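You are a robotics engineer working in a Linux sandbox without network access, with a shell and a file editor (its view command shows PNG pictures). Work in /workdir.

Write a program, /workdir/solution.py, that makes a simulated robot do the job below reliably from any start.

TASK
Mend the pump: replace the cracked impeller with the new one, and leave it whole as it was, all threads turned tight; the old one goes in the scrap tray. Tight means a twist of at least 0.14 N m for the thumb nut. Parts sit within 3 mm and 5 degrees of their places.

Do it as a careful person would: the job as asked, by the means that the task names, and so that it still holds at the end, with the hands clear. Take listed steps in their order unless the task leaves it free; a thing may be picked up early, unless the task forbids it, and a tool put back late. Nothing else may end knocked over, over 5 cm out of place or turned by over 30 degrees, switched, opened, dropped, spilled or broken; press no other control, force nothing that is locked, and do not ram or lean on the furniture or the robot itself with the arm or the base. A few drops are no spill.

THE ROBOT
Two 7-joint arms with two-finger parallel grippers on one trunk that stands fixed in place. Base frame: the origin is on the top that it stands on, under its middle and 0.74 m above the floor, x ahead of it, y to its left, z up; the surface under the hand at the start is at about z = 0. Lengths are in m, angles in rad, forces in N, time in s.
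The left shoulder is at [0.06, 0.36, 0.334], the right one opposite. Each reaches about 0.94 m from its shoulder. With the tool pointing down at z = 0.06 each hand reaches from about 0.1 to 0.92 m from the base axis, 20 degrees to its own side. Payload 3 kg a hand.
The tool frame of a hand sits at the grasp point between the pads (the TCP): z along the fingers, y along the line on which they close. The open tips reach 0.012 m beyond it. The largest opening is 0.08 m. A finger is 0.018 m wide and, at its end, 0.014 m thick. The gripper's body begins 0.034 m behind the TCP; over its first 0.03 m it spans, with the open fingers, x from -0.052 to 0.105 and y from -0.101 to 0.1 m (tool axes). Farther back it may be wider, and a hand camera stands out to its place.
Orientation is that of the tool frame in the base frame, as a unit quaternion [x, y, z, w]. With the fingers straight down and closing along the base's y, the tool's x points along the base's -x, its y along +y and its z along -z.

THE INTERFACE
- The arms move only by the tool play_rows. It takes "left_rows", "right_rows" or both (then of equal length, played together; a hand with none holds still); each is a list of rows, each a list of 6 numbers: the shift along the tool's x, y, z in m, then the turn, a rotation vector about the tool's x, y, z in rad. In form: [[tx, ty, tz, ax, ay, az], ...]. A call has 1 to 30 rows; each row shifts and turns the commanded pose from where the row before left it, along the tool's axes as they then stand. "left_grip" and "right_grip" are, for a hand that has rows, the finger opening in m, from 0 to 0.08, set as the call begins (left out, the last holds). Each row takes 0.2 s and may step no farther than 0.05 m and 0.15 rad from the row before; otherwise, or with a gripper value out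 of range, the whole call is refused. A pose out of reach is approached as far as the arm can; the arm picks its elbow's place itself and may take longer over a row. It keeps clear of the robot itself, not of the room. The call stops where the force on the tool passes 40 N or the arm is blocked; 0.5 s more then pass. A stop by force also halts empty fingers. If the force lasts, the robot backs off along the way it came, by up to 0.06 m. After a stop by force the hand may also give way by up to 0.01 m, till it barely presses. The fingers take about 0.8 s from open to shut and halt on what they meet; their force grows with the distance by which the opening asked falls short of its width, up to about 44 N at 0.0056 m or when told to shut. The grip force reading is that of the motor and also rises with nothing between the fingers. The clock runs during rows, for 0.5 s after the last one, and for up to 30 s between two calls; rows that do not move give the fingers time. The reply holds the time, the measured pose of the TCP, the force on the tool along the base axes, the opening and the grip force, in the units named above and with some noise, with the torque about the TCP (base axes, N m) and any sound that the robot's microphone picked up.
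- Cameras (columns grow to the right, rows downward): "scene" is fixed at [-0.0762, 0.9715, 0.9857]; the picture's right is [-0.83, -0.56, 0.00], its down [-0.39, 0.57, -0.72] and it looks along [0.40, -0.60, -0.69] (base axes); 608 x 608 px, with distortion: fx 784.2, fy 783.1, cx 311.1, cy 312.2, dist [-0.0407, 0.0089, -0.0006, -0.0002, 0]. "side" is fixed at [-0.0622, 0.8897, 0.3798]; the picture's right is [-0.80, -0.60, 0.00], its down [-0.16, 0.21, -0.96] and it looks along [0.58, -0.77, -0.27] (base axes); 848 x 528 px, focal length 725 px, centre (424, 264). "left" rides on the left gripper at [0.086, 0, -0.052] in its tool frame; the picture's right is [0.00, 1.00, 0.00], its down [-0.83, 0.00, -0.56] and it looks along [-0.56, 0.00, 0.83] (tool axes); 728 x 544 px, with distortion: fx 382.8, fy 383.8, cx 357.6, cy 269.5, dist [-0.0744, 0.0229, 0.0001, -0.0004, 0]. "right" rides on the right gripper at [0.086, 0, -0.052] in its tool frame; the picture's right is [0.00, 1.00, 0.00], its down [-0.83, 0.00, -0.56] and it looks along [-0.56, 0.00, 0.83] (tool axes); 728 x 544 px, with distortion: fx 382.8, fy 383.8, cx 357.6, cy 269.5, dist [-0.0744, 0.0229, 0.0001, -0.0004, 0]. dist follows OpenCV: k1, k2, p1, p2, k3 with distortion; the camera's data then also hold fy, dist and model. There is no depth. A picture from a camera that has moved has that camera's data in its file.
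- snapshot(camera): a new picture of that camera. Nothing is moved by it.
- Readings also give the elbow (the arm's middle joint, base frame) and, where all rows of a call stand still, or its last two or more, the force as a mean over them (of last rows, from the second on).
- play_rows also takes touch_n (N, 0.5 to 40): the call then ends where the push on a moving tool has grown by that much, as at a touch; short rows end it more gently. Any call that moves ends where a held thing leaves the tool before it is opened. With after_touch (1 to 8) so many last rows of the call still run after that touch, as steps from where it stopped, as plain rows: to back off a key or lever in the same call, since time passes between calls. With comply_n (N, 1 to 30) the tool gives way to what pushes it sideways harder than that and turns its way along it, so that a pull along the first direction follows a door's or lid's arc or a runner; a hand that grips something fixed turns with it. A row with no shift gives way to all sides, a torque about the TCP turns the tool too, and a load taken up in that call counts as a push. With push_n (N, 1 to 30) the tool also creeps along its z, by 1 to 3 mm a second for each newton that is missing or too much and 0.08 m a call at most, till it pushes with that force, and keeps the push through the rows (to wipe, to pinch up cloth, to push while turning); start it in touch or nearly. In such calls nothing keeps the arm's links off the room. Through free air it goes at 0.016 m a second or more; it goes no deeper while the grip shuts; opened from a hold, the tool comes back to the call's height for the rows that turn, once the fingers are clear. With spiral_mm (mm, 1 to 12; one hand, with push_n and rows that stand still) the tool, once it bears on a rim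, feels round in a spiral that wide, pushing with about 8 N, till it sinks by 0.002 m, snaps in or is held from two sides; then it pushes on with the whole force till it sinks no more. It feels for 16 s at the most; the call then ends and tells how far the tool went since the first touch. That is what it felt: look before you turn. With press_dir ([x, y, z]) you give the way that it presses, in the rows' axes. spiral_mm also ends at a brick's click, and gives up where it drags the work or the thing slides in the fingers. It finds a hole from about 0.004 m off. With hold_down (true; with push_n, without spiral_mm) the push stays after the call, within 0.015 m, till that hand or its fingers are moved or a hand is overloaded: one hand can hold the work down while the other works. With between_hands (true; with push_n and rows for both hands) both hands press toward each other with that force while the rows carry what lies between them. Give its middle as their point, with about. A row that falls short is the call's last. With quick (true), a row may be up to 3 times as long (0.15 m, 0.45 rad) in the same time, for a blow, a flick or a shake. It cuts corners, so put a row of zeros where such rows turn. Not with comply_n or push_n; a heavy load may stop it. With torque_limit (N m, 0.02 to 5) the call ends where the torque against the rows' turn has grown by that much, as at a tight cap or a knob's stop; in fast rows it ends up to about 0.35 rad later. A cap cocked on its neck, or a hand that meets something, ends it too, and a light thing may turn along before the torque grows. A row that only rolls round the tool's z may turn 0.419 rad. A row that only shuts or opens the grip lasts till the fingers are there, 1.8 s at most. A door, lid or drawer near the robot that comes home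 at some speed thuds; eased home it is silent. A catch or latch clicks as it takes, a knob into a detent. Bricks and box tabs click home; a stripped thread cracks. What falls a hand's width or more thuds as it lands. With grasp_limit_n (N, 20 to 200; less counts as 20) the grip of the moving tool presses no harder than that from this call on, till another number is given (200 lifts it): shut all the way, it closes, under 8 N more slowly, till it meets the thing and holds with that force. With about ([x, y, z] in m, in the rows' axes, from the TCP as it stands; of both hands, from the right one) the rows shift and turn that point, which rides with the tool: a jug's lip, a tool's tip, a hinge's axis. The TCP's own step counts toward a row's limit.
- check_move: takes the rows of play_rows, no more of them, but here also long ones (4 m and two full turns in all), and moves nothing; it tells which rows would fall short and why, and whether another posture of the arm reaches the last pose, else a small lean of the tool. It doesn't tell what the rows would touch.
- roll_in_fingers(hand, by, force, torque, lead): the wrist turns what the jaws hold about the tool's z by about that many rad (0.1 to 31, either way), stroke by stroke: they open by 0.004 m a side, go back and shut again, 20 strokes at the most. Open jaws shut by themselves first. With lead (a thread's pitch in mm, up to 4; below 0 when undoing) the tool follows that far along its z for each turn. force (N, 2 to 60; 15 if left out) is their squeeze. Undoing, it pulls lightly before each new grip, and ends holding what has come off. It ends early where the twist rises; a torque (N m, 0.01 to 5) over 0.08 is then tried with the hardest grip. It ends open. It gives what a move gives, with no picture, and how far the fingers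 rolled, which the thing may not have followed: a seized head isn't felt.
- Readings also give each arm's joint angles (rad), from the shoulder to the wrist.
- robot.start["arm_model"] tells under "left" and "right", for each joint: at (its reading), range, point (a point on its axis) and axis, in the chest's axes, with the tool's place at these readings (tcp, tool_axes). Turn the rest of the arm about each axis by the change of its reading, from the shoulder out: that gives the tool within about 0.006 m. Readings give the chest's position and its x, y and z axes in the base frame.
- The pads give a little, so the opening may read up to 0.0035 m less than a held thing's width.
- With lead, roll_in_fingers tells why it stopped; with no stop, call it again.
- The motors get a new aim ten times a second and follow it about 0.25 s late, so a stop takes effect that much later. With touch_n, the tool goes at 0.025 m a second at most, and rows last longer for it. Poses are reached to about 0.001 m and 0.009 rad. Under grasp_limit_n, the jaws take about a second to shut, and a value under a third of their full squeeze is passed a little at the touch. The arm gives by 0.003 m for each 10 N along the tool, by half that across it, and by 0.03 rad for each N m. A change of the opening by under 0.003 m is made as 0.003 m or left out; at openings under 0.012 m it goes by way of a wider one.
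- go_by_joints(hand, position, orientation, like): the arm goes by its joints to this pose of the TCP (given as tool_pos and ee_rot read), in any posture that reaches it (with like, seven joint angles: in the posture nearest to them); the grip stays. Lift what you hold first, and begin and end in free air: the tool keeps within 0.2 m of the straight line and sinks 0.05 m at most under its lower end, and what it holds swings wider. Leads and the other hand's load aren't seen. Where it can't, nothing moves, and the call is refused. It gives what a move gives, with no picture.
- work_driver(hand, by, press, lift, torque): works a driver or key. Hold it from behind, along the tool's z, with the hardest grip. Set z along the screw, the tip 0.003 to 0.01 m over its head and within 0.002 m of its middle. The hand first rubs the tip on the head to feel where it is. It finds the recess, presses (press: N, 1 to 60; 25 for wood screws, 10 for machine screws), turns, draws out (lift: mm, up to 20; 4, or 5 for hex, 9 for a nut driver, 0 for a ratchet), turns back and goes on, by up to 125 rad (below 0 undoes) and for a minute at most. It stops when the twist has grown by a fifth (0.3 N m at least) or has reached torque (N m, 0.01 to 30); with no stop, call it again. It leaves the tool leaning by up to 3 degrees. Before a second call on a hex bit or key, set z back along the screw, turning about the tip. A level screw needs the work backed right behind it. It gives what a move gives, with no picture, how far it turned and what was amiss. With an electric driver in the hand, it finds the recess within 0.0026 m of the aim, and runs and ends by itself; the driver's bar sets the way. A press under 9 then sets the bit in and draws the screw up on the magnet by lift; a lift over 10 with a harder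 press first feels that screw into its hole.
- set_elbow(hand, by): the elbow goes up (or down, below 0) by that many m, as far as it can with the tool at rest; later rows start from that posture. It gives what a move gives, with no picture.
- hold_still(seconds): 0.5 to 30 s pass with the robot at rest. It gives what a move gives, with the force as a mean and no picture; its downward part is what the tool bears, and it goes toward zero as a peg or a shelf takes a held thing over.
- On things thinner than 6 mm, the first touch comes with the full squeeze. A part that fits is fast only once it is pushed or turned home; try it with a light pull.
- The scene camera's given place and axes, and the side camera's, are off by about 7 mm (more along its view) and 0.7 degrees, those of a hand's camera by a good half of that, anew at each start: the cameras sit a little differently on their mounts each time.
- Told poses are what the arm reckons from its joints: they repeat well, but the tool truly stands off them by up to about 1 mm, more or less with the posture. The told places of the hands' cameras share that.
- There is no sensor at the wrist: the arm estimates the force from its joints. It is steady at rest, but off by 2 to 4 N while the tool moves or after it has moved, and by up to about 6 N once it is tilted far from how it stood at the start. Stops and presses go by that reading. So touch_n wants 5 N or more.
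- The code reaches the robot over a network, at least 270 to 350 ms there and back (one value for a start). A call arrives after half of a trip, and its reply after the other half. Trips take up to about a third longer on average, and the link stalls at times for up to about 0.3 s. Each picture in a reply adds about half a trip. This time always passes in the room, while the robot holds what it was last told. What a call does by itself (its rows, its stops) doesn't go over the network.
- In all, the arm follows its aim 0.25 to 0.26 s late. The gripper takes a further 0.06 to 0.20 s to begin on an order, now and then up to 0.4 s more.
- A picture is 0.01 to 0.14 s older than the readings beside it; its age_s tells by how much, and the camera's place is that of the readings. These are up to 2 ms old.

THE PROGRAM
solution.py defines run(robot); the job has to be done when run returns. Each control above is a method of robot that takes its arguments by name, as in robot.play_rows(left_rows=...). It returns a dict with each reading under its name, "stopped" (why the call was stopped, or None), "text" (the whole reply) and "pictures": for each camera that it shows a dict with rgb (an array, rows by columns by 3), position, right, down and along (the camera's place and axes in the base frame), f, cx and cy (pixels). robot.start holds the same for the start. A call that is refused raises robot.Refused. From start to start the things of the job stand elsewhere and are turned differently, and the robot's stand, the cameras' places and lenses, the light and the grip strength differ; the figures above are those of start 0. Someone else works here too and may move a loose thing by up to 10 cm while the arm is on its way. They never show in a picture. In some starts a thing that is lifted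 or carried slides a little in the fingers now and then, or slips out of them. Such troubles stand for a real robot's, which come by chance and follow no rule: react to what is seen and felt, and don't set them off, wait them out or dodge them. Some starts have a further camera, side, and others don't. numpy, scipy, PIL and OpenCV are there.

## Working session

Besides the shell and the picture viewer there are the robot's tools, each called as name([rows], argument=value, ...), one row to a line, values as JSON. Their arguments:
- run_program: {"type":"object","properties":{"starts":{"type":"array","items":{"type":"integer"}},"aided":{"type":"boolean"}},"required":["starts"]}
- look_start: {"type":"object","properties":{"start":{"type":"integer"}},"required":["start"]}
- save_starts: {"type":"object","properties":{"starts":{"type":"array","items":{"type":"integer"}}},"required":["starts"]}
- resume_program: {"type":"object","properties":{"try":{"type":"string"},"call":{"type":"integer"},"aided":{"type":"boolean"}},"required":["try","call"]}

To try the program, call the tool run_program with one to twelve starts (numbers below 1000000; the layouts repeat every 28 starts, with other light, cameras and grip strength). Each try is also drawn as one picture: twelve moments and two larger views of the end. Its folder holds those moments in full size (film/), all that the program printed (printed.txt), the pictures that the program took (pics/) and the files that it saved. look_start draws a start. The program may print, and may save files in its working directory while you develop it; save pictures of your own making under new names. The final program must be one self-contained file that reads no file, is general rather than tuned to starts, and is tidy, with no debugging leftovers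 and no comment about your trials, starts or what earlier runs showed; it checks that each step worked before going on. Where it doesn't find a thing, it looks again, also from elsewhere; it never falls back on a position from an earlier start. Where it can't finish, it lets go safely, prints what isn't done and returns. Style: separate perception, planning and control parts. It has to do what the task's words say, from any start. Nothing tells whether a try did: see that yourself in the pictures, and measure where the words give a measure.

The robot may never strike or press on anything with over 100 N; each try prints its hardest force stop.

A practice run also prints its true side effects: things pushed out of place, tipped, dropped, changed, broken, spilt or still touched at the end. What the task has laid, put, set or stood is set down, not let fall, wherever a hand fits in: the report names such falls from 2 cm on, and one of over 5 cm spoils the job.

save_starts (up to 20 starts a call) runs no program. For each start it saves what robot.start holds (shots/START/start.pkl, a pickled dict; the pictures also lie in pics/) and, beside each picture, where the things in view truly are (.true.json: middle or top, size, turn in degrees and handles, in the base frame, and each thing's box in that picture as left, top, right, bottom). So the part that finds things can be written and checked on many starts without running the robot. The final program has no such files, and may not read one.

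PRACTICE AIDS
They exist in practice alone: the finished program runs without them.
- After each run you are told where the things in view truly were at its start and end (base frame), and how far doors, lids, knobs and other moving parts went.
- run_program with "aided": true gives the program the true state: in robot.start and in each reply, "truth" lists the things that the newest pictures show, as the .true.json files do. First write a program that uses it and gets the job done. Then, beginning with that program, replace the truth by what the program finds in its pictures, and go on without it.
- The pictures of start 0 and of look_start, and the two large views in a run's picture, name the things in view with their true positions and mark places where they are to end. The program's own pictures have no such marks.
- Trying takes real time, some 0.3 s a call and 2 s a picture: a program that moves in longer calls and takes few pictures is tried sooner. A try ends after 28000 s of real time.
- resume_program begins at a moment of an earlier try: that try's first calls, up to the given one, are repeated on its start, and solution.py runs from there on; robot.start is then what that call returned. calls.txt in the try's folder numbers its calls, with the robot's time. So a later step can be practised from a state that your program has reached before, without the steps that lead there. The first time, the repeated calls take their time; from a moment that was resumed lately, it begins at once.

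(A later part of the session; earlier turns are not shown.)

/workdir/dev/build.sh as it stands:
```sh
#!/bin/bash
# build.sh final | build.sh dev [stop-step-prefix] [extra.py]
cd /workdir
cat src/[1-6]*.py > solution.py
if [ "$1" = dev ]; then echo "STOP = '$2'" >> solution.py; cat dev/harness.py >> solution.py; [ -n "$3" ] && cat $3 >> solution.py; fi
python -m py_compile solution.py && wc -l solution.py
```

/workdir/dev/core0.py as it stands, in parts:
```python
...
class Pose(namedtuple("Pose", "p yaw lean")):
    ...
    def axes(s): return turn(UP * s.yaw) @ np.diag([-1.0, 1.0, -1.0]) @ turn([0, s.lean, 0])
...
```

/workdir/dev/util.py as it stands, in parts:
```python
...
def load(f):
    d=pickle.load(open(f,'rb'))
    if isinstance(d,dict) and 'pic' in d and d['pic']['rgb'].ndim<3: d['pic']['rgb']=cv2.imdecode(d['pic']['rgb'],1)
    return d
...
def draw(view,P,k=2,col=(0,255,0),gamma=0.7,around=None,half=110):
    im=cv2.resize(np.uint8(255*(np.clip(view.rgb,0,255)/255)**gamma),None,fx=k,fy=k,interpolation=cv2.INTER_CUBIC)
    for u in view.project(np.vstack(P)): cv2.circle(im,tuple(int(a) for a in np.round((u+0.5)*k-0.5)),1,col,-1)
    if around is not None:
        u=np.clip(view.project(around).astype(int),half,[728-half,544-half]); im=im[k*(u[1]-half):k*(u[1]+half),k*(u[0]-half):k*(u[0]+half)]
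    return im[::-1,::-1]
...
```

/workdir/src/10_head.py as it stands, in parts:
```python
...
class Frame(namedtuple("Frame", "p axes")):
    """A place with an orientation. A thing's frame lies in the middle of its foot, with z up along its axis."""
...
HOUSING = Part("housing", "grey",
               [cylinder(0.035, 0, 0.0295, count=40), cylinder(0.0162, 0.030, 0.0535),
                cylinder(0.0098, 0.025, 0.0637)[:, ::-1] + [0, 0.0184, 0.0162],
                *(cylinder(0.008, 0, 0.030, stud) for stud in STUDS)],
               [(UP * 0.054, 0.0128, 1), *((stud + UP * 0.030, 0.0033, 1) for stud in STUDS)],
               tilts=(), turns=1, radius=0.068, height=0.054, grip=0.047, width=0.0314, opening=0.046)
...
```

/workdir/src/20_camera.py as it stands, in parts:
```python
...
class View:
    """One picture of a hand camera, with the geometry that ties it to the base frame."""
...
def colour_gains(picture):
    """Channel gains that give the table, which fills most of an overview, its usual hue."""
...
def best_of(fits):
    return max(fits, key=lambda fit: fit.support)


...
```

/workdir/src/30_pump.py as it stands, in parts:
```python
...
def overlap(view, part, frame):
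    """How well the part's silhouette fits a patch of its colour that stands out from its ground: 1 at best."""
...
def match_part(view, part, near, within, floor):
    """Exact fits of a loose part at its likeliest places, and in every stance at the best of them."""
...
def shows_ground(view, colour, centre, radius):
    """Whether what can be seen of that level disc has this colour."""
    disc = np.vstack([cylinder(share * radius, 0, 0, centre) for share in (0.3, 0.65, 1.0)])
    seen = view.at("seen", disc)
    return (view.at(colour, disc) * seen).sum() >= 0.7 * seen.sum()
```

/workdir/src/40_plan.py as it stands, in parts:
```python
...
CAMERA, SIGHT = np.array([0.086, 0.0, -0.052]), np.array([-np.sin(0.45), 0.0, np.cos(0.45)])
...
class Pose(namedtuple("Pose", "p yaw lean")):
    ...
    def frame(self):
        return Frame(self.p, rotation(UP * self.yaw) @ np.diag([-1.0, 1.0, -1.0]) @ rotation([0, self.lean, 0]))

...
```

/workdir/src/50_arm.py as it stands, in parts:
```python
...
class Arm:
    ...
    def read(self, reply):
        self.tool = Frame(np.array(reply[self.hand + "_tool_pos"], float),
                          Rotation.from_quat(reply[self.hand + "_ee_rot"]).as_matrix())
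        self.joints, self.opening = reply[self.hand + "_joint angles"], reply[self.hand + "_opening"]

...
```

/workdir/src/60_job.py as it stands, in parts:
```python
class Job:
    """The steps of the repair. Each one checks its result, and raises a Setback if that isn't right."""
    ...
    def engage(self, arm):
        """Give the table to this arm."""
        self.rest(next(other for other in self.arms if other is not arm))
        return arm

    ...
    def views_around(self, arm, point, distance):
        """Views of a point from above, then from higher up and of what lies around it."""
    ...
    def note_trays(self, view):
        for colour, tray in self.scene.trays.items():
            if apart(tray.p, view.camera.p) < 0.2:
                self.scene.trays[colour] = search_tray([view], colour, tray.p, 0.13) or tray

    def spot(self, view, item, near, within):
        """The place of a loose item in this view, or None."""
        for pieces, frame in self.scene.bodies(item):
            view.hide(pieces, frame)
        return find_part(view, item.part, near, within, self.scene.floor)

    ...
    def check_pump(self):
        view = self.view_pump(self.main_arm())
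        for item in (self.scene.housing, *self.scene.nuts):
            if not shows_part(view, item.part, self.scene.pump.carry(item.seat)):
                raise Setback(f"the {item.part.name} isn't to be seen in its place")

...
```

View /tmp/a.png

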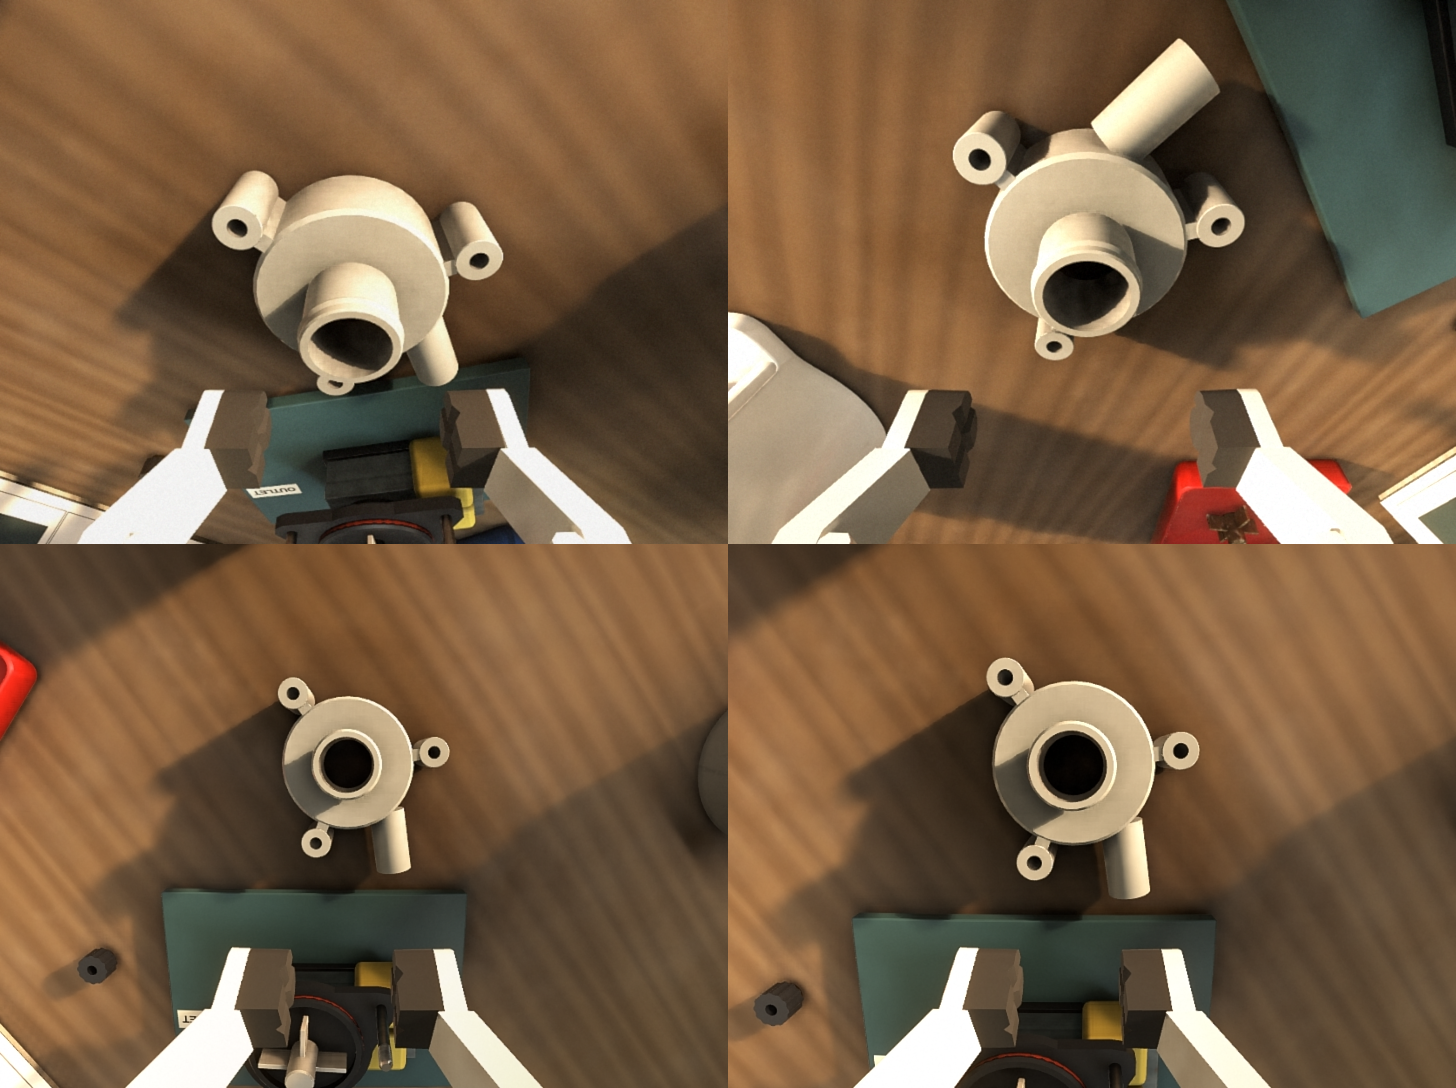

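```bash
cd /workdir && cat > dev/pic.py <<'E'
exec(open('/workdir/dev/util.py').read())
import json
def picture(run,name):
    d=json.load(open(f'/workdir/runs/{run}/pics/{name}.json')); d['rgb']=cv2.imread(f'/workdir/runs/{run}/pics/{name}.png')[:,:,::-1].copy(); return d
def tool_of(pic):
    cam=Frame(np.array(pic['position']),np.array([pic['right'],pic['down'],pic['along']]).T)
    C=np.array([[0,1,0],[-.829,0,-.559],[-.559,0,.829]]).T
    R=cam.axes@C.T; return Frame(cam.p-R@CAMERA,R)
E
python - <<'E'
exec(open('/workdir/dev/pic.py').read())
R='032_start103'
G={h:colour_gains(picture(R,n)) for h,n in (('left','005_left'),('right','006_right'))}; print(G)
ims=[]
for n in ('606_left','610_left','599_right','601_right'):
    p=picture(R,n); v=View(p,tool_of(p),.046,np.zeros(6),G[n.split('_')[1]])
    fits=match_part(v,HOUSING,np.array([.2,-.165,0]),.03,lambda p:0.)
    b=best_of(fits); m=v.draw(HOUSING.pieces,b.frame)>0
    print(n,b.frame.p,np.degrees(b.frame.yaw),b.support,overlap(v,HOUSING,b.frame),'grey share',v.cues['grey'][m].mean(),'red',np.quantile(v.cues['redness'][m],[.1,.5,.9]),'blue',np.quantile(v.cues['blueness'][m],[.1,.5,.9]))
    w=(v.cues['wood']>0)&~m; print('   wood',np.quantile(v.cues['redness'][w],[.1,.5,.9]),np.quantile(v.cues['blueness'][w],[.1,.5,.9]))
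E
```

```text
{'left': array([1.0361, 1.    , 1.0076]), 'right': array([1.0083, 1.    , 1.0335])}
606_left [ 0.2116 -0.1705  0.0014] 59.643255719829675 1.0439728425887338 0.40429030290619405 grey share 0.29519907 red [0.0704 0.1441 0.1919] blue [-0.2453 -0.2044 -0.1539]
   wood [0.2453 0.3489 0.375 ] [-0.4425 -0.3987 -0.2818]
610_left [ 0.2109 -0.1674  0.0016] 59.32689689444969 1.027475723732634 0.3818408030977133 grey share 0.27775112 red [0.0845 0.1428 0.1811] blue [-0.2321 -0.2031 -0.1581]
   wood [0.1664 0.3563 0.3864] [-0.46   -0.4122 -0.2024]
599_right [ 0.2152 -0.1678  0.0034] 59.37704177847328 1.5862200757925298 0.848954940093156 grey share 0.625751 red [0.0797 0.1242 0.2074] blue [-0.2385 -0.1874 -0.1329]
   wood [0.2144 0.3019 0.3689] [-0.441  -0.3456 -0.2409]
601_right [ 0.2154 -0.1679  0.0033] 59.342698439109455 1.3782970746121586 0.6280847603871054 grey share 0.4413121 red [0.0907 0.1304 0.1852] blue [-0.2271 -0.1957 -0.1575]
   wood [0.2207 0.3118 0.3727] [-0.4628 -0.3606 -0.2504]
```

```bash
cd /workdir && ls shots | sort -n | tr '\n' ' '; ls shots/5 shots/5/pics; python -c "
import json;d=json.load(open('shots/5/pics/000_scene.true.json'));print(json.dumps(d)[:2500])"; ls runs | wc -l; du -sh runs; nproc; free -g | head -2
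```

```text
0 1 2 3 4 5 6 7 8 9 10 11 12 13 14 15 16 17 18 19 20 21 22 23 24 25 26 27 shots/5:
pics
start.pkl

shots/5/pics:
000_left.json
000_left.png
000_left.true.json
000_right.json
000_right.png
000_right.true.json
000_scene.json
000_scene.png
000_scene.true.json
000_side.json
000_side.png
000_side.true.json
{"time_s": 0.0, "things": [{"name": "pump jig", "centre": [0.217, -0.03, 0.047], "size": [0.19, 0.14, 0.093], "yaw": -107.0, "tilt": 0, "foot_top_z": [0.0, 0.093], "box": [277, 215, 403, 357]}, {"name": "pump housing", "centre": [0.224, -0.041, 0.081], "size": [0.112, 0.089, 0.054], "yaw": -107.0, "tilt": 0, "foot_top_z": [0.054, 0.108], "box": [293, 210, 369, 296]}, {"name": "new impeller", "centre": [0.263, 0.232, 0.015], "size": [0.044, 0.044, 0.021], "yaw": -68.0, "tilt": 0, "foot_top_z": [0.004, 0.025], "box": [373, 470, 405, 503]}, {"name": "thumb nut", "centre": [0.261, -0.044, 0.091], "size": [0.02, 0.019, 0.014], "yaw": -107.0, "tilt": 0, "foot_top_z": [0.084, 0.098], "box": [290, 236, 308, 256]}, {"name": "thumb nut", "centre": [0.206, 0.014, 0.091], "size": [0.02, 0.019, 0.014], "yaw": -107.0, "tilt": 0, "foot_top_z": [0.084, 0.098], "box": [354, 261, 372, 281]}, {"name": "thumb nut", "centre": [0.183, -0.062, 0.091], "size": [0.02, 0.019, 0.014], "yaw": -107.0, "tilt": 0, "foot_top_z": [0.084, 0.098], "box": [347, 207, 364, 226]}, {"name": "cracked impeller", "centre": [0.217, -0.03, 0.068], "size": [0.044, 0.044, 0.021], "yaw": -107.0, "tilt": 0, "foot_top_z": [0.057, 0.078]}, {"name": "scrap", "top": [0.274, -0.283, 0.004], "size": [0.144, 0.114], "yaw": -77.0}, {"name": "pump leaflet", "centre": [0.51, -0.031, 0.133], "size": [0.42, 0.193, 0.265], "yaw": -93.0, "tilt": 0, "foot_top_z": [0.0, 0.265], "box": [-3, 102, 230, 557]}, {"name": "spares tray",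 "centre": [0.285, 0.203, 0.01], "size": [0.15, 0.12, 0.02], "yaw": -68.0, "tilt": 0, "foot_top_z": [0.0, 0.02], "box": [274, 389, 447, 558]}, {"name": "scrap tray", "centre": [0.274, -0.283, 0.01], "size": [0.15, 0.12, 0.02], "yaw": -77.0, "tilt": 0, "foot_top_z": [0.0, 0.02], "box": [175, 105, 294, 211]}]}
107
4.5G	runs
2
               total        used        free      shared  buff/cache   available
Mem:               3           0           3           0           0           3
```

save_starts(starts=[200,201,202,203,204,205,206,207,208,209,210,211,212,213,214,215,216,217,218,219])

```text
shots/200: start.pkl, pics/000_scene.true.json, pics/000_right.true.json, pics/000_left.true.json, pics/000_side.true.json
shots/201: start.pkl, pics/000_scene.true.json, pics/000_right.true.json, pics/000_left.true.json, pics/000_side.true.json
shots/202: start.pkl, pics/000_scene.true.json, pics/000_right.true.json, pics/000_left.true.json, pics/000_side.true.json
shots/203: start.pkl, pics/000_scene.true.json, pics/000_right.true.json, pics/000_left.true.json, pics/000_side.true.json
shots/204: start.pkl, pics/000_scene.true.json, pics/000_right.true.json, pics/000_left.true.json, pics/000_side.true.json
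shots/205: start.pkl, pics/000_scene.true.json, pics/000_right.true.json, pics/000_left.true.json, pics/000_side.true.json
shots/206: start.pkl, pics/000_scene.true.json, pics/000_right.true.json, pics/000_left.true.json, pics/000_side.true.json
shots/207: start.pkl, pics/000_scene.true.json, pics/000_right.true.json, pics/000_left.true.json, pics/000_side.true.json
shots/208: start.pkl, pics/000_scene.true.json, pics/000_right.true.json, pics/000_left.true.json, pics/000_side.true.json
shots/209: start.pkl, pics/000_scene.true.json, pics/000_right.true.json, pics/000_left.true.json, pics/000_side.true.json
shots/210: start.pkl, pics/000_scene.true.json, pics/000_right.true.json, pics/000_left.true.json, pics/000_side.true.json
shots/211: start.pkl, pics/000_scene.true.json, pics/000_right.true.json, pics/000_left.true.json, pics/000_side.true.json
shots/212: start.pkl, pics/000_scene.true.json, pics/000_right.true.json, pics/000_left.true.json, pics/000_side.true.json
shots/213: start.pkl, pics/000_scene.true.json, pics/000_right.true.json, pics/000_left.true.json, pics/000_side.true.json
shots/214: start.pkl, pics/000_scene.true.json, pics/000_right.true.json, pics/000_left.true.json, pics/000_side.true.json
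shots/215: start.pkl, pics/000_scene.true.json, pics/000_right.true.json, pics/000_left.true.json, pics/000_side.true.json
shots/216: start.pkl, pics/000_scene.true.json, pics/000_right.true.json, pics/000_left.true.json, pics/000_side.true.json
shots/217: start.pkl, pics/000_scene.true.json, pics/000_right.true.json, pics/000_left.true.json, pics/000_side.true.json
shots/218: start.pkl, pics/000_scene.true.json, pics/000_right.true.json, pics/000_left.true.json, pics/000_side.true.json
shots/219: start.pkl, pics/000_scene.true.json, pics/000_right.true.json, pics/000_left.true.json, pics/000_side.true.json
```

save_starts(starts=[220,221,222,223,224,225,226,227,228,229,230,231,232,233,234,235,236,237,238,239])

```text
shots/220: start.pkl, pics/000_scene.true.json, pics/000_right.true.json, pics/000_left.true.json, pics/000_side.true.json
shots/221: start.pkl, pics/000_scene.true.json, pics/000_right.true.json, pics/000_left.true.json, pics/000_side.true.json
shots/222: start.pkl, pics/000_scene.true.json, pics/000_right.true.json, pics/000_left.true.json, pics/000_side.true.json
shots/223: start.pkl, pics/000_scene.true.json, pics/000_right.true.json, pics/000_left.true.json, pics/000_side.true.json
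shots/224: start.pkl, pics/000_scene.true.json, pics/000_right.true.json, pics/000_left.true.json, pics/000_side.true.json
shots/225: start.pkl, pics/000_scene.true.json, pics/000_right.true.json, pics/000_left.true.json, pics/000_side.true.json
shots/226: start.pkl, pics/000_scene.true.json, pics/000_right.true.json, pics/000_left.true.json, pics/000_side.true.json
shots/227: start.pkl, pics/000_scene.true.json, pics/000_right.true.json, pics/000_left.true.json, pics/000_side.true.json
shots/228: start.pkl, pics/000_scene.true.json, pics/000_right.true.json, pics/000_left.true.json, pics/000_side.true.json
shots/229: start.pkl, pics/000_scene.true.json, pics/000_right.true.json, pics/000_left.true.json, pics/000_side.true.json
shots/230: start.pkl, pics/000_scene.true.json, pics/000_right.true.json, pics/000_left.true.json, pics/000_side.true.json
shots/231: start.pkl, pics/000_scene.true.json, pics/000_right.true.json, pics/000_left.true.json, pics/000_side.true.json
shots/232: start.pkl, pics/000_scene.true.json, pics/000_right.true.json, pics/000_left.true.json, pics/000_side.true.json
shots/233: start.pkl, pics/000_scene.true.json, pics/000_right.true.json, pics/000_left.true.json, pics/000_side.true.json
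shots/234: start.pkl, pics/000_scene.true.json, pics/000_right.true.json, pics/000_left.true.json, pics/000_side.true.json
shots/235: start.pkl, pics/000_scene.true.json, pics/000_right.true.json, pics/000_left.true.json, pics/000_side.true.json
shots/236: start.pkl, pics/000_scene.true.json, pics/000_right.true.json, pics/000_left.true.json, pics/000_side.true.json
shots/237: start.pkl, pics/000_scene.true.json, pics/000_right.true.json, pics/000_left.true.json, pics/000_side.true.json
shots/238: start.pkl, pics/000_scene.true.json, pics/000_right.true.json, pics/000_left.true.json, pics/000_side.true.json
shots/239: start.pkl, pics/000_scene.true.json, pics/000_right.true.json, pics/000_left.true.json, pics/000_side.true.json
```

save_starts(starts=[240,241,242,243,244,245,246,247,248,249,250,251,252,253,254,255,256,257,258,103])

```text
shots/240: start.pkl, pics/000_scene.true.json, pics/000_right.true.json, pics/000_left.true.json, pics/000_side.true.json
shots/241: start.pkl, pics/000_scene.true.json, pics/000_right.true.json, pics/000_left.true.json, pics/000_side.true.json
shots/242: start.pkl, pics/000_scene.true.json, pics/000_right.true.json, pics/000_left.true.json, pics/000_side.true.json
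shots/243: start.pkl, pics/000_scene.true.json, pics/000_right.true.json, pics/000_left.true.json, pics/000_side.true.json
shots/244: start.pkl, pics/000_scene.true.json, pics/000_right.true.json, pics/000_left.true.json, pics/000_side.true.json
shots/245: start.pkl, pics/000_scene.true.json, pics/000_right.true.json, pics/000_left.true.json, pics/000_side.true.json
shots/246: start.pkl, pics/000_scene.true.json, pics/000_right.true.json, pics/000_left.true.json, pics/000_side.true.json
shots/247: start.pkl, pics/000_scene.true.json, pics/000_right.true.json, pics/000_left.true.json, pics/000_side.true.json
shots/248: start.pkl, pics/000_scene.true.json, pics/000_right.true.json, pics/000_left.true.json, pics/000_side.true.json
shots/249: start.pkl, pics/000_scene.true.json, pics/000_right.true.json, pics/000_left.true.json, pics/000_side.true.json
shots/250: start.pkl, pics/000_scene.true.json, pics/000_right.true.json, pics/000_left.true.json, pics/000_side.true.json
shots/251: start.pkl, pics/000_scene.true.json, pics/000_right.true.json, pics/000_left.true.json, pics/000_side.true.json
shots/252: start.pkl, pics/000_scene.true.json, pics/000_right.true.json, pics/000_left.true.json, pics/000_side.true.json
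shots/253: start.pkl, pics/000_scene.true.json, pics/000_right.true.json, pics/000_left.true.json, pics/000_side.true.json
shots/254: start.pkl, pics/000_scene.true.json, pics/000_right.true.json, pics/000_left.true.json, pics/000_side.true.json
shots/255: start.pkl, pics/000_scene.true.json, pics/000_right.true.json, pics/000_left.true.json, pics/000_side.true.json
shots/256: start.pkl, pics/000_scene.true.json, pics/000_right.true.json, pics/000_left.true.json, pics/000_side.true.json
shots/257: start.pkl, pics/000_scene.true.json, pics/000_right.true.json, pics/000_left.true.json, pics/000_side.true.json
shots/258: start.pkl, pics/000_scene.true.json, pics/000_right.true.json, pics/000_left.true.json, pics/000_side.true.json
shots/103: start.pkl, pics/000_scene.true.json, pics/000_right.true.json, pics/000_left.true.json, pics/000_side.true.json
```

```bash
cd /workdir && python - <<'E'
import cv2, numpy as np
S=list(range(200,259))+[103]
ims=[]
for s in S:
    im=cv2.resize(cv2.imread(f'shots/{s}/pics/000_scene.png'),(170,170),interpolation=cv2.INTER_AREA); cv2.putText(im,str(s),(2,12),0,.45,(255,255,255),1); ims.append(im)
cv2.imwrite('/tmp/a.png',np.vstack([np.hstack(ims[i:i+10]) for i in range(0,60,10)]))
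E
```

```text
(no output)
```

View /tmp/a.png

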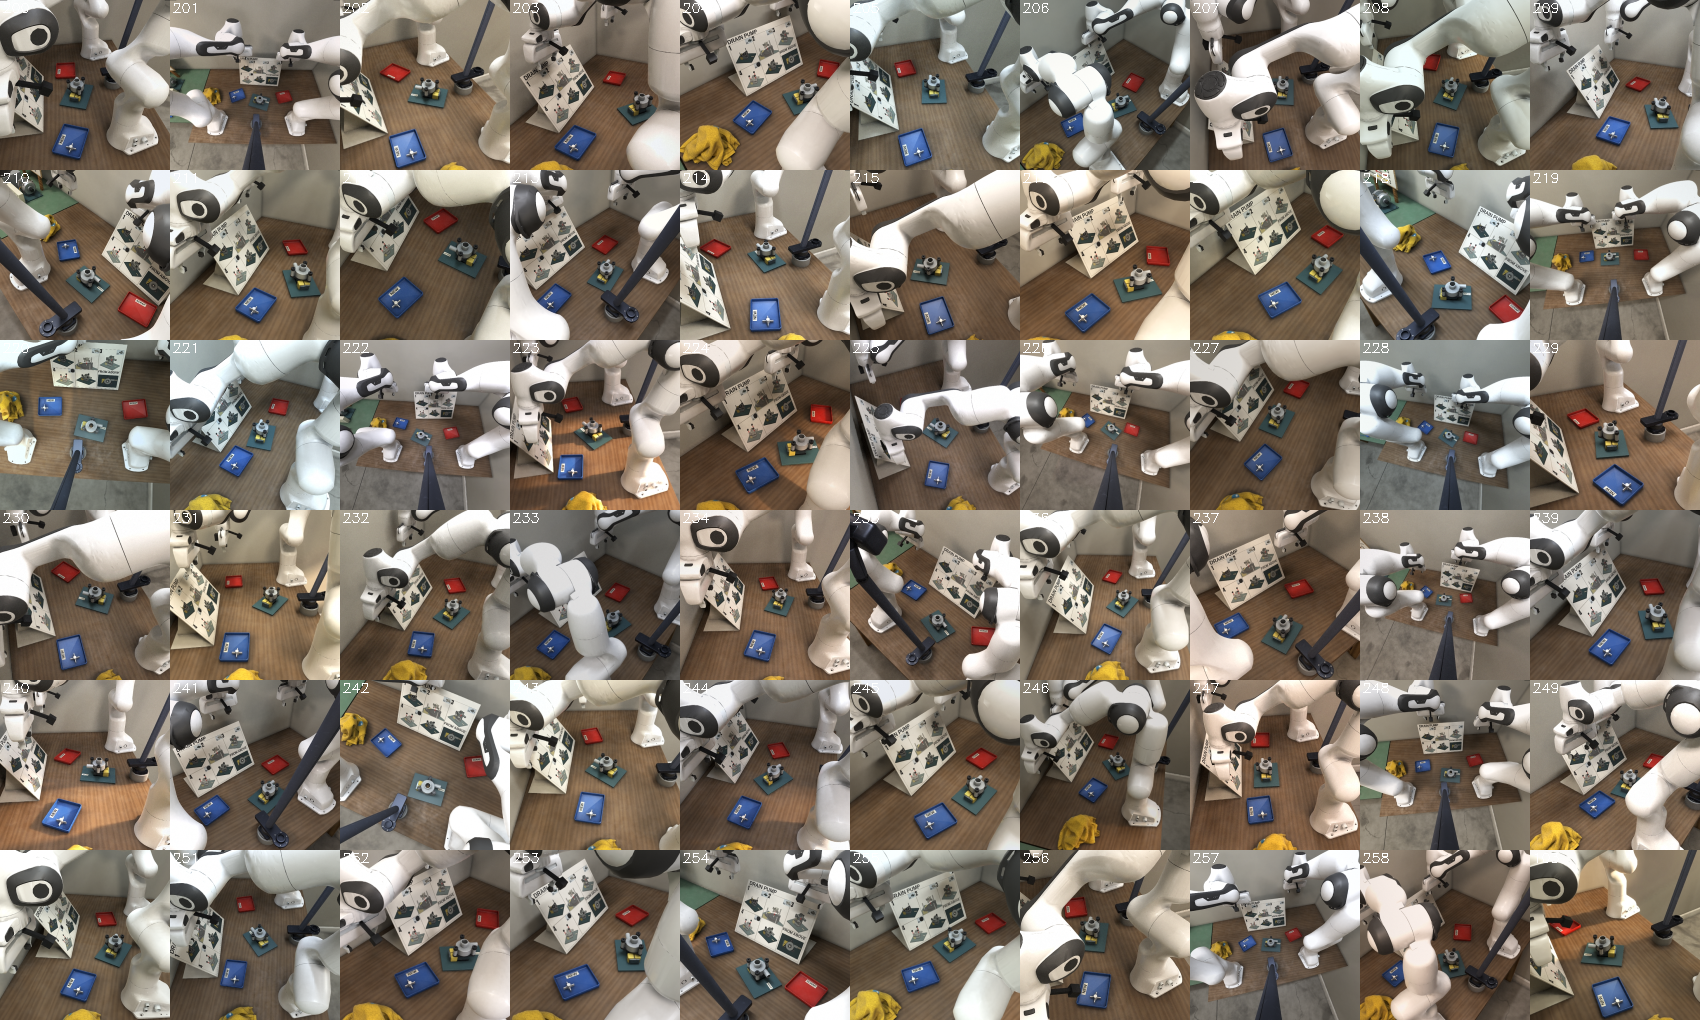

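```bash
cd /workdir && cat > dev/peek.py <<'E'
def _steps(self):
    def peek():
        for arm in self.arms:
            self.engage(arm)
            for v in islice(self.views_around(arm, self.scene.new.place.p, 0.12), 2):
                self.note_trays(v); self.spot(v, self.scene.new, self.scene.new.place.p, 0.25)
            v = next(self.views_around(arm, self.scene.trays['red'].p, 0.14), None)
            v and shows_ground(v, 'red', self.scene.trays['red'].p, .03)
        self.check_pump()
    return [("find the pump and the trays", self.survey), ("measure the pump", self.calibrate), ('peek', peek)]
Job.steps = _steps
_att = Job.attempt
Job.attempt = lambda self, name, step, tries: _att(self, name, step, min(tries, 2))
E
dev/build.sh dev "" dev/peek.py
```

```text
1687 solution.py
```

run_program(starts=[223,224,231,240,247,256,220,243], aided=true)

```text
start 223: the program ran to its end; ended at 121 s after 43 calls; force stops 0; side effects: none; picture: runs/036_start223/film.png
truly, at the start (base frame, m): pump jig middle [0.233, 0.019, 0.047], turned -56.0 degrees; pump housing middle [0.246, 0.018, 0.081], turned -56.0 degrees; new impeller middle [0.358, 0.281, 0.015], turned -95.0 degrees; thumb nut middle [0.272, 0.045, 0.091], turned -56.0 degrees; thumb nut middle [0.192, 0.04, 0.091], turned -56.0 degrees; thumb nut middle [0.236, -0.026, 0.091], turned -56.0 degrees; cracked impeller middle [0.233, 0.019, 0.068], turned -56.0 degrees; scrap top [0.348, -0.303, 0.004], turned -77.0 degrees; spares tray middle [0.365, 0.245, 0.01], turned -95.0 degrees; pump leaflet middle [0.565, 0.066, 0.133], turned -86.0 degrees; yellow t-shirt middle [0.325, 0.514, 0.035], its own corners (two of the hem, then the upper outer ends) [[0.329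, 0.594, 0.002], [0.348, 0.519, 0.001], [0.227, 0.497, 0.001], [0.398, 0.574, 0.003]], the middle of its top edge [0.272, 0.422, 0.002], 17% lying open; scrap tray middle [0.348, -0.303, 0.01], turned -77.0 degrees
truly, at the end (base frame, m): pump jig middle [0.233, 0.019, 0.047], turned -56.0 degrees; pump housing middle [0.246, 0.018, 0.081], turned -56.0 degrees; new impeller middle [0.358, 0.281, 0.015], turned -95.0 degrees; thumb nut middle [0.272, 0.045, 0.091], turned -56.0 degrees; thumb nut middle [0.192, 0.04, 0.091], turned -56.0 degrees; thumb nut middle [0.236, -0.026, 0.091], turned -56.0 degrees; cracked impeller middle [0.233, 0.019, 0.068], turned -56.0 degrees; scrap top [0.348, -0.303, 0.004], turned -77.0 degrees; spares tray middle [0.365, 0.245, 0.01], turned -95.0 degrees; pump leaflet middle [0.565, 0.066, 0.133], turned -86.0 degrees; yellow t-shirt middle [0.325, 0.514, 0.035], its own corners (two of the hem, then the upper outer ends) [[0.329, 0.594, 0.002], [0.348, 0.519, 0.001], [0.227, 0.497, 0.001], [0.398, 0.574, 0.003]], the middle of its top edge [0.272, 0.422, 0.002], 17% lying open; scrap tray middle [0.348, -0.303, 0.01], turned -77.0 degrees
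The pump is mended.

start 224: the program ran to its end; ended at 180 s after 60 calls; force stops 0; side effects: none; picture: runs/036_start224/film.png
truly, at the start (base frame, m): pump jig middle [0.284, 0.13, 0.047], turned -134.0 degrees; pump housing middle [0.285, 0.118, 0.081], turned -134.0 degrees; new impeller middle [0.351, 0.391, 0.015], turned -109.0 degrees; thumb nut middle [0.317, 0.098, 0.091], turned -134.0 degrees; thumb nut middle [0.295, 0.175, 0.091], turned -134.0 degrees; thumb nut middle [0.24, 0.118, 0.091], turned -134.0 degrees; scrap top [0.343, -0.191, 0.004], turned -61.0 degrees; pump leaflet middle [0.565, 0.076, 0.133], turned -90.0 degrees; spares tray middle [0.349, 0.355, 0.01], turned -109.0 degrees; yellow t-shirt middle [0.325, 0.614, 0.035], its own corners (two of the hem, then the upper outer ends) [[0.329, 0.694, 0.002], [0.348, 0.619, 0.001], [0.226, 0.597, 0.001], [0.398, 0.674, 0.003]], the middle of its top edge [0.272, 0.522, 0.002], 17% lying open; scrap tray middle [0.343, -0.191, 0.01], turned -61.0 degrees
truly, at the end (base frame, m): pump jig middle [0.284, 0.13, 0.047], turned -134.0 degrees; pump housing middle [0.285, 0.118, 0.081], turned -134.0 degrees; new impeller middle [0.351, 0.391, 0.015], turned -109.0 degrees; thumb nut middle [0.317, 0.098, 0.091], turned -134.0 degrees; thumb nut middle [0.295, 0.175, 0.091], turned -134.0 degrees; thumb nut middle [0.24, 0.118, 0.091], turned -134.0 degrees; cracked impeller middle [0.284, 0.13, 0.068], turned -134.0 degrees; scrap top [0.343, -0.191, 0.004], turned -61.0 degrees; spares tray middle [0.349, 0.355, 0.01], turned -109.0 degrees; pump leaflet middle [0.565, 0.076, 0.133], turned -90.0 degrees; yellow t-shirt middle [0.325, 0.614, 0.035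], its own corners (two of the hem, then the upper outer ends) [[0.329, 0.694, 0.002], [0.348, 0.619, 0.001], [0.226, 0.597, 0.001], [0.398, 0.674, 0.003]], the middle of its top edge [0.272, 0.522, 0.002], 17% lying open; scrap tray middle [0.343, -0.191, 0.01], turned -61.0 degrees
peek: a move was refused: it found no way there; nothing moved
The pump is mended.

start 231: the program ran to its end; ended at 125 s after 46 calls; force stops 0; side effects: none; picture: runs/036_start231/film.png
truly, at the start (base frame, m): pump jig middle [0.206, -0.083, 0.047], turned -129.0 degrees; pump housing middle [0.208, -0.095, 0.081], turned -129.0 degrees; new impeller middle [0.392, 0.272, 0.015], turned -94.0 degrees; thumb nut middle [0.242, -0.111, 0.091], turned -129.0 degrees; thumb nut middle [0.212, -0.037, 0.091], turned -129.0 degrees; thumb nut middle [0.163, -0.1, 0.091], turned -129.0 degrees; cracked impeller middle [0.206, -0.083, 0.068], turned -129.0 degrees; scrap top [0.443, -0.348, 0.004], turned -86.0 degrees; pump leaflet middle [0.607, 0.018, 0.133], turned -87.0 degrees; scrap tray middle [0.443, -0.348, 0.01], turned -86.0 degrees; spares tray middle [0.4, 0.237, 0.01], turned -94.0 degrees
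truly, at the end (base frame, m): pump jig middle [0.206, -0.083, 0.047], turned -129.0 degrees; pump housing middle [0.208, -0.095, 0.081], turned -129.0 degrees; new impeller middle [0.392, 0.272, 0.015], turned -94.0 degrees; thumb nut middle [0.242, -0.111, 0.091], turned -129.0 degrees; thumb nut middle [0.212, -0.037, 0.091], turned -129.0 degrees; thumb nut middle [0.163, -0.1, 0.091], turned -129.0 degrees; cracked impeller middle [0.206, -0.083, 0.068], turned -129.0 degrees; scrap top [0.443, -0.348, 0.004], turned -86.0 degrees; scrap tray middle [0.443, -0.348, 0.01], turned -86.0 degrees; pump leaflet middle [0.607, 0.018, 0.133], turned -87.0 degrees
The pump is mended.

start 240: the program ran to its end; ended at 120 s after 42 calls; force stops 0; side effects: none; picture: runs/036_start240/film.png
truly, at the start (base frame, m): pump jig middle [0.223, -0.032, 0.047], turned -12.0 degrees; pump housing middle [0.233, -0.025, 0.081], turned -12.0 degrees; new impeller middle [0.421, 0.286, 0.015], turned -114.0 degrees; thumb nut middle [0.233, 0.013, 0.091], turned -12.0 degrees; thumb nut middle [0.18, -0.047, 0.091], turned -12.0 degrees; thumb nut middle [0.258, -0.063, 0.091], turned -12.0 degrees; cracked impeller middle [0.223, -0.032, 0.068], turned -12.0 degrees; scrap top [0.396, -0.236, 0.004], turned -120.0 degrees; scrap tray middle [0.396, -0.236, 0.01], turned -120.0 degrees; pump leaflet middle [0.626, -0.058, 0.133], turned -89.0 degrees; spares tray middle [0.416, 0.25, 0.01], turned -114.0 degrees
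truly, at the end (base frame, m): pump jig middle [0.223, -0.032, 0.047], turned -12.0 degrees; pump housing middle [0.233, -0.025, 0.081], turned -12.0 degrees; new impeller middle [0.421, 0.286, 0.015], turned -114.0 degrees; thumb nut middle [0.233, 0.013, 0.091], turned -12.0 degrees; thumb nut middle [0.18, -0.047, 0.091], turned -12.0 degrees; thumb nut middle [0.258, -0.063, 0.091], turned -12.0 degrees; cracked impeller middle [0.223, -0.032, 0.068], turned -12.0 degrees; scrap top [0.396, -0.236, 0.004], turned -120.0 degrees; scrap tray middle [0.396, -0.236, 0.01], turned -120.0 degrees; pump leaflet middle [0.626, -0.058, 0.133], turned -89.0 degrees; spares tray middle [0.416, 0.25, 0.01], turned -114.0 degrees
The pump is mended.

start 247: the program ran to its end; ended at 128 s after 45 calls; force stops 0; side effects: none; picture: runs/036_start247/film.png
truly, at the start (base frame, m): pump jig middle [0.311, 0.02, 0.047], turned -93.0 degrees; pump housing middle [0.32, 0.012, 0.081], turned -93.0 degrees; new impeller middle [0.352, 0.297, 0.015], turned -88.0 degrees; thumb nut middle [0.357, 0.018, 0.091], turned -93.0 degrees; thumb nut middle [0.29, 0.061, 0.091], turned -93.0 degrees; thumb nut middle [0.286, -0.018, 0.091], turned -93.0 degrees; scrap top [0.323, -0.312, 0.004], turned -96.0 degrees; spares tray middle [0.363, 0.262, 0.01], turned -88.0 degrees; pump leaflet middle [0.549, -0.04, 0.133], turned -90.0 degrees; yellow t-shirt middle [0.325, 0.514, 0.035], its own corners (two of the hem, then the upper outer ends) [[0.33, 0.594, 0.002], [0.348, 0.518, 0.001], [0.227, 0.497, 0.001], [0.398, 0.574, 0.003]], the middle of its top edge [0.272, 0.422, 0.002], 17% lying open; scrap tray middle [0.323, -0.312, 0.01], turned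 -96.0 degrees
truly, at the end (base frame, m): pump jig middle [0.311, 0.02, 0.047], turned -93.0 degrees; pump housing middle [0.32, 0.012, 0.081], turned -93.0 degrees; new impeller middle [0.352, 0.297, 0.015], turned -88.0 degrees; thumb nut middle [0.357, 0.018, 0.091], turned -93.0 degrees; thumb nut middle [0.29, 0.061, 0.091], turned -93.0 degrees; thumb nut middle [0.286, -0.018, 0.091], turned -93.0 degrees; cracked impeller middle [0.311, 0.02, 0.068], turned -93.0 degrees; scrap top [0.323, -0.312, 0.004], turned -96.0 degrees; pump leaflet middle [0.549, -0.04, 0.133], turned -90.0 degrees; spares tray middle [0.363, 0.262, 0.01], turned -88.0 degrees; scrap tray middle [0.323, -0.312, 0.01], turned -96.0 degrees; yellow t-shirt middle [0.325, 0.514, 0.035], its own corners (two of the hem, then the upper outer ends) [[0.33, 0.594, 0.002], [0.348, 0.518, 0.001], [0.227, 0.497, 0.001], [0.398, 0.574, 0.003]], the middle of its top edge [0.272, 0.422, 0.002], 17% lying open
The pump is mended.

start 256: the program ran to its end; ended at 120 s after 46 calls; force stops 0; side effects: none; picture: runs/036_start256/film.png
truly, at the start (base frame, m): pump jig middle [0.217, 0.06, 0.047], turned -114.0 degrees; pump housing middle [0.222, 0.048, 0.081], turned -114.0 degrees; new impeller middle [0.292, 0.382, 0.015], turned -115.0 degrees; thumb nut middle [0.259, 0.041, 0.091], turned -114.0 degrees; thumb nut middle [0.212, 0.105, 0.091], turned -114.0 degrees; thumb nut middle [0.179, 0.032, 0.091], turned -114.0 degrees; cracked impeller middle [0.217, 0.06, 0.068], turned -114.0 degrees; scrap top [0.256, -0.175, 0.004], turned -97.0 degrees; pump leaflet middle [0.495, 0.064, 0.133], turned -92.0 degrees; yellow t-shirt middle [0.275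, 0.614, 0.035], its own corners (two of the hem, then the upper outer ends) [[0.28, 0.694, 0.002], [0.298, 0.618, 0.001], [0.177, 0.597, 0.001], [0.348, 0.674, 0.003]], the middle of its top edge [0.222, 0.522, 0.002], 17% lying open; spares tray middle [0.286, 0.346, 0.01], turned -115.0 degrees; scrap tray middle [0.256, -0.175, 0.01], turned -97.0 degrees
truly, at the end (base frame, m): pump jig middle [0.217, 0.06, 0.047], turned -114.0 degrees; pump housing middle [0.222, 0.048, 0.081], turned -114.0 degrees; new impeller middle [0.292, 0.382, 0.015], turned -115.0 degrees; thumb nut middle [0.259, 0.041, 0.091], turned -114.0 degrees; thumb nut middle [0.212, 0.105, 0.091], turned -114.0 degrees; thumb nut middle [0.179, 0.032, 0.091], turned -114.0 degrees; cracked impeller middle [0.217, 0.06, 0.068], turned -114.0 degrees; scrap top [0.256, -0.175, 0.004], turned -97.0 degrees; pump leaflet middle [0.495, 0.064, 0.133], turned -92.0 degrees; spares tray middle [0.286, 0.346, 0.01], turned -115.0 degrees; scrap tray middle [0.256, -0.175, 0.01], turned -97.0 degrees; yellow t-shirt middle [0.275, 0.614, 0.035], its own corners (two of the hem, then the upper outer ends) [[0.28, 0.694, 0.002], [0.298, 0.618, 0.001], [0.177, 0.597, 0.001], [0.348, 0.674, 0.003]], the middle of its top edge [0.222, 0.522, 0.002], 17% lying open
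The pump is mended.

start 220: the program ran to its end; ended at 143 s after 48 calls; force stops 0; side effects: none; picture: runs/036_start220/film.png
truly, at the start (base frame, m): pump jig middle [0.157, -0.069, 0.047], turned -100.0 degrees; pump housing middle [0.165, -0.078, 0.081], turned -100.0 degrees; new impeller middle [0.268, 0.233, 0.015], turned -86.0 degrees; thumb nut middle [0.202, -0.077, 0.091], turned -100.0 degrees; thumb nut middle [0.142, -0.025, 0.091], turned -100.0 degrees; thumb nut middle [0.127, -0.104, 0.091], turned -100.0 degrees; cracked impeller middle [0.157, -0.069, 0.068], turned -100.0 degrees; scrap top [0.294, -0.339, 0.004], turned -81.0 degrees; pump leaflet middle [0.515, -0.021, 0.133], turned -90.0 degrees; scrap tray middle [0.294, -0.339, 0.01], turned -81.0 degrees; spares tray middle [0.281, 0.198, 0.01], turned -86.0 degrees
truly, at the end (base frame, m): pump jig middle [0.157, -0.069, 0.047], turned -100.0 degrees; pump housing middle [0.165, -0.078, 0.081], turned -100.0 degrees; new impeller middle [0.268, 0.233, 0.015], turned -86.0 degrees; thumb nut middle [0.202, -0.077, 0.091], turned -100.0 degrees; thumb nut middle [0.142, -0.025, 0.091], turned -100.0 degrees; thumb nut middle [0.127, -0.104, 0.091], turned -100.0 degrees; cracked impeller middle [0.157, -0.069, 0.068], turned -100.0 degrees; scrap top [0.294, -0.339, 0.004], turned -81.0 degrees; scrap tray middle [0.294, -0.339, 0.01], turned -81.0 degrees; pump leaflet middle [0.515, -0.021, 0.133], turned -90.0 degrees; spares tray middle [0.281, 0.198, 0.01], turned -86.0 degrees
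The pump is mended.

start 243: the program ran to its end; ended at 121 s after 48 calls; force stops 0; side effects: none; picture: runs/036_start243/film.png
truly, at the start (base frame, m): pump jig middle [0.322, -0.066, 0.047], turned -38.0 degrees; pump housing middle [0.334, -0.063, 0.081], turned -38.0 degrees; new impeller middle [0.406, 0.197, 0.015], turned -100.0 degrees; thumb nut middle [0.35, -0.029, 0.091], turned -38.0 degrees; thumb nut middle [0.276, -0.059, 0.091], turned -38.0 degrees; thumb nut middle [0.339, -0.108, 0.091], turned -38.0 degrees; scrap top [0.399, -0.385, 0.004], turned -76.0 degrees; scrap tray middle [0.399, -0.385, 0.01], turned -76.0 degrees; pump leaflet middle [0.617, -0.138, 0.133], turned -93.0 degrees; spares tray middle [0.41, 0.16, 0.01], turned -100.0 degrees
truly, at the end (base frame, m): pump jig middle [0.322, -0.066, 0.047], turned -38.0 degrees; pump housing middle [0.334, -0.063, 0.081], turned -38.0 degrees; new impeller middle [0.406, 0.197, 0.015], turned -100.0 degrees; thumb nut middle [0.35, -0.029, 0.091], turned -38.0 degrees; thumb nut middle [0.276, -0.059, 0.091], turned -38.0 degrees; thumb nut middle [0.339, -0.108, 0.091], turned -38.0 degrees; cracked impeller middle [0.322, -0.066, 0.068], turned -38.0 degrees; scrap top [0.399, -0.385, 0.004], turned -76.0 degrees; pump leaflet middle [0.617, -0.138, 0.133], turned -93.0 degrees; scrap tray middle [0.399, -0.385, 0.01], turned -76.0 degrees; spares tray middle [0.41, 0.16, 0.01], turned -100.0 degrees
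The pump is mended.
```

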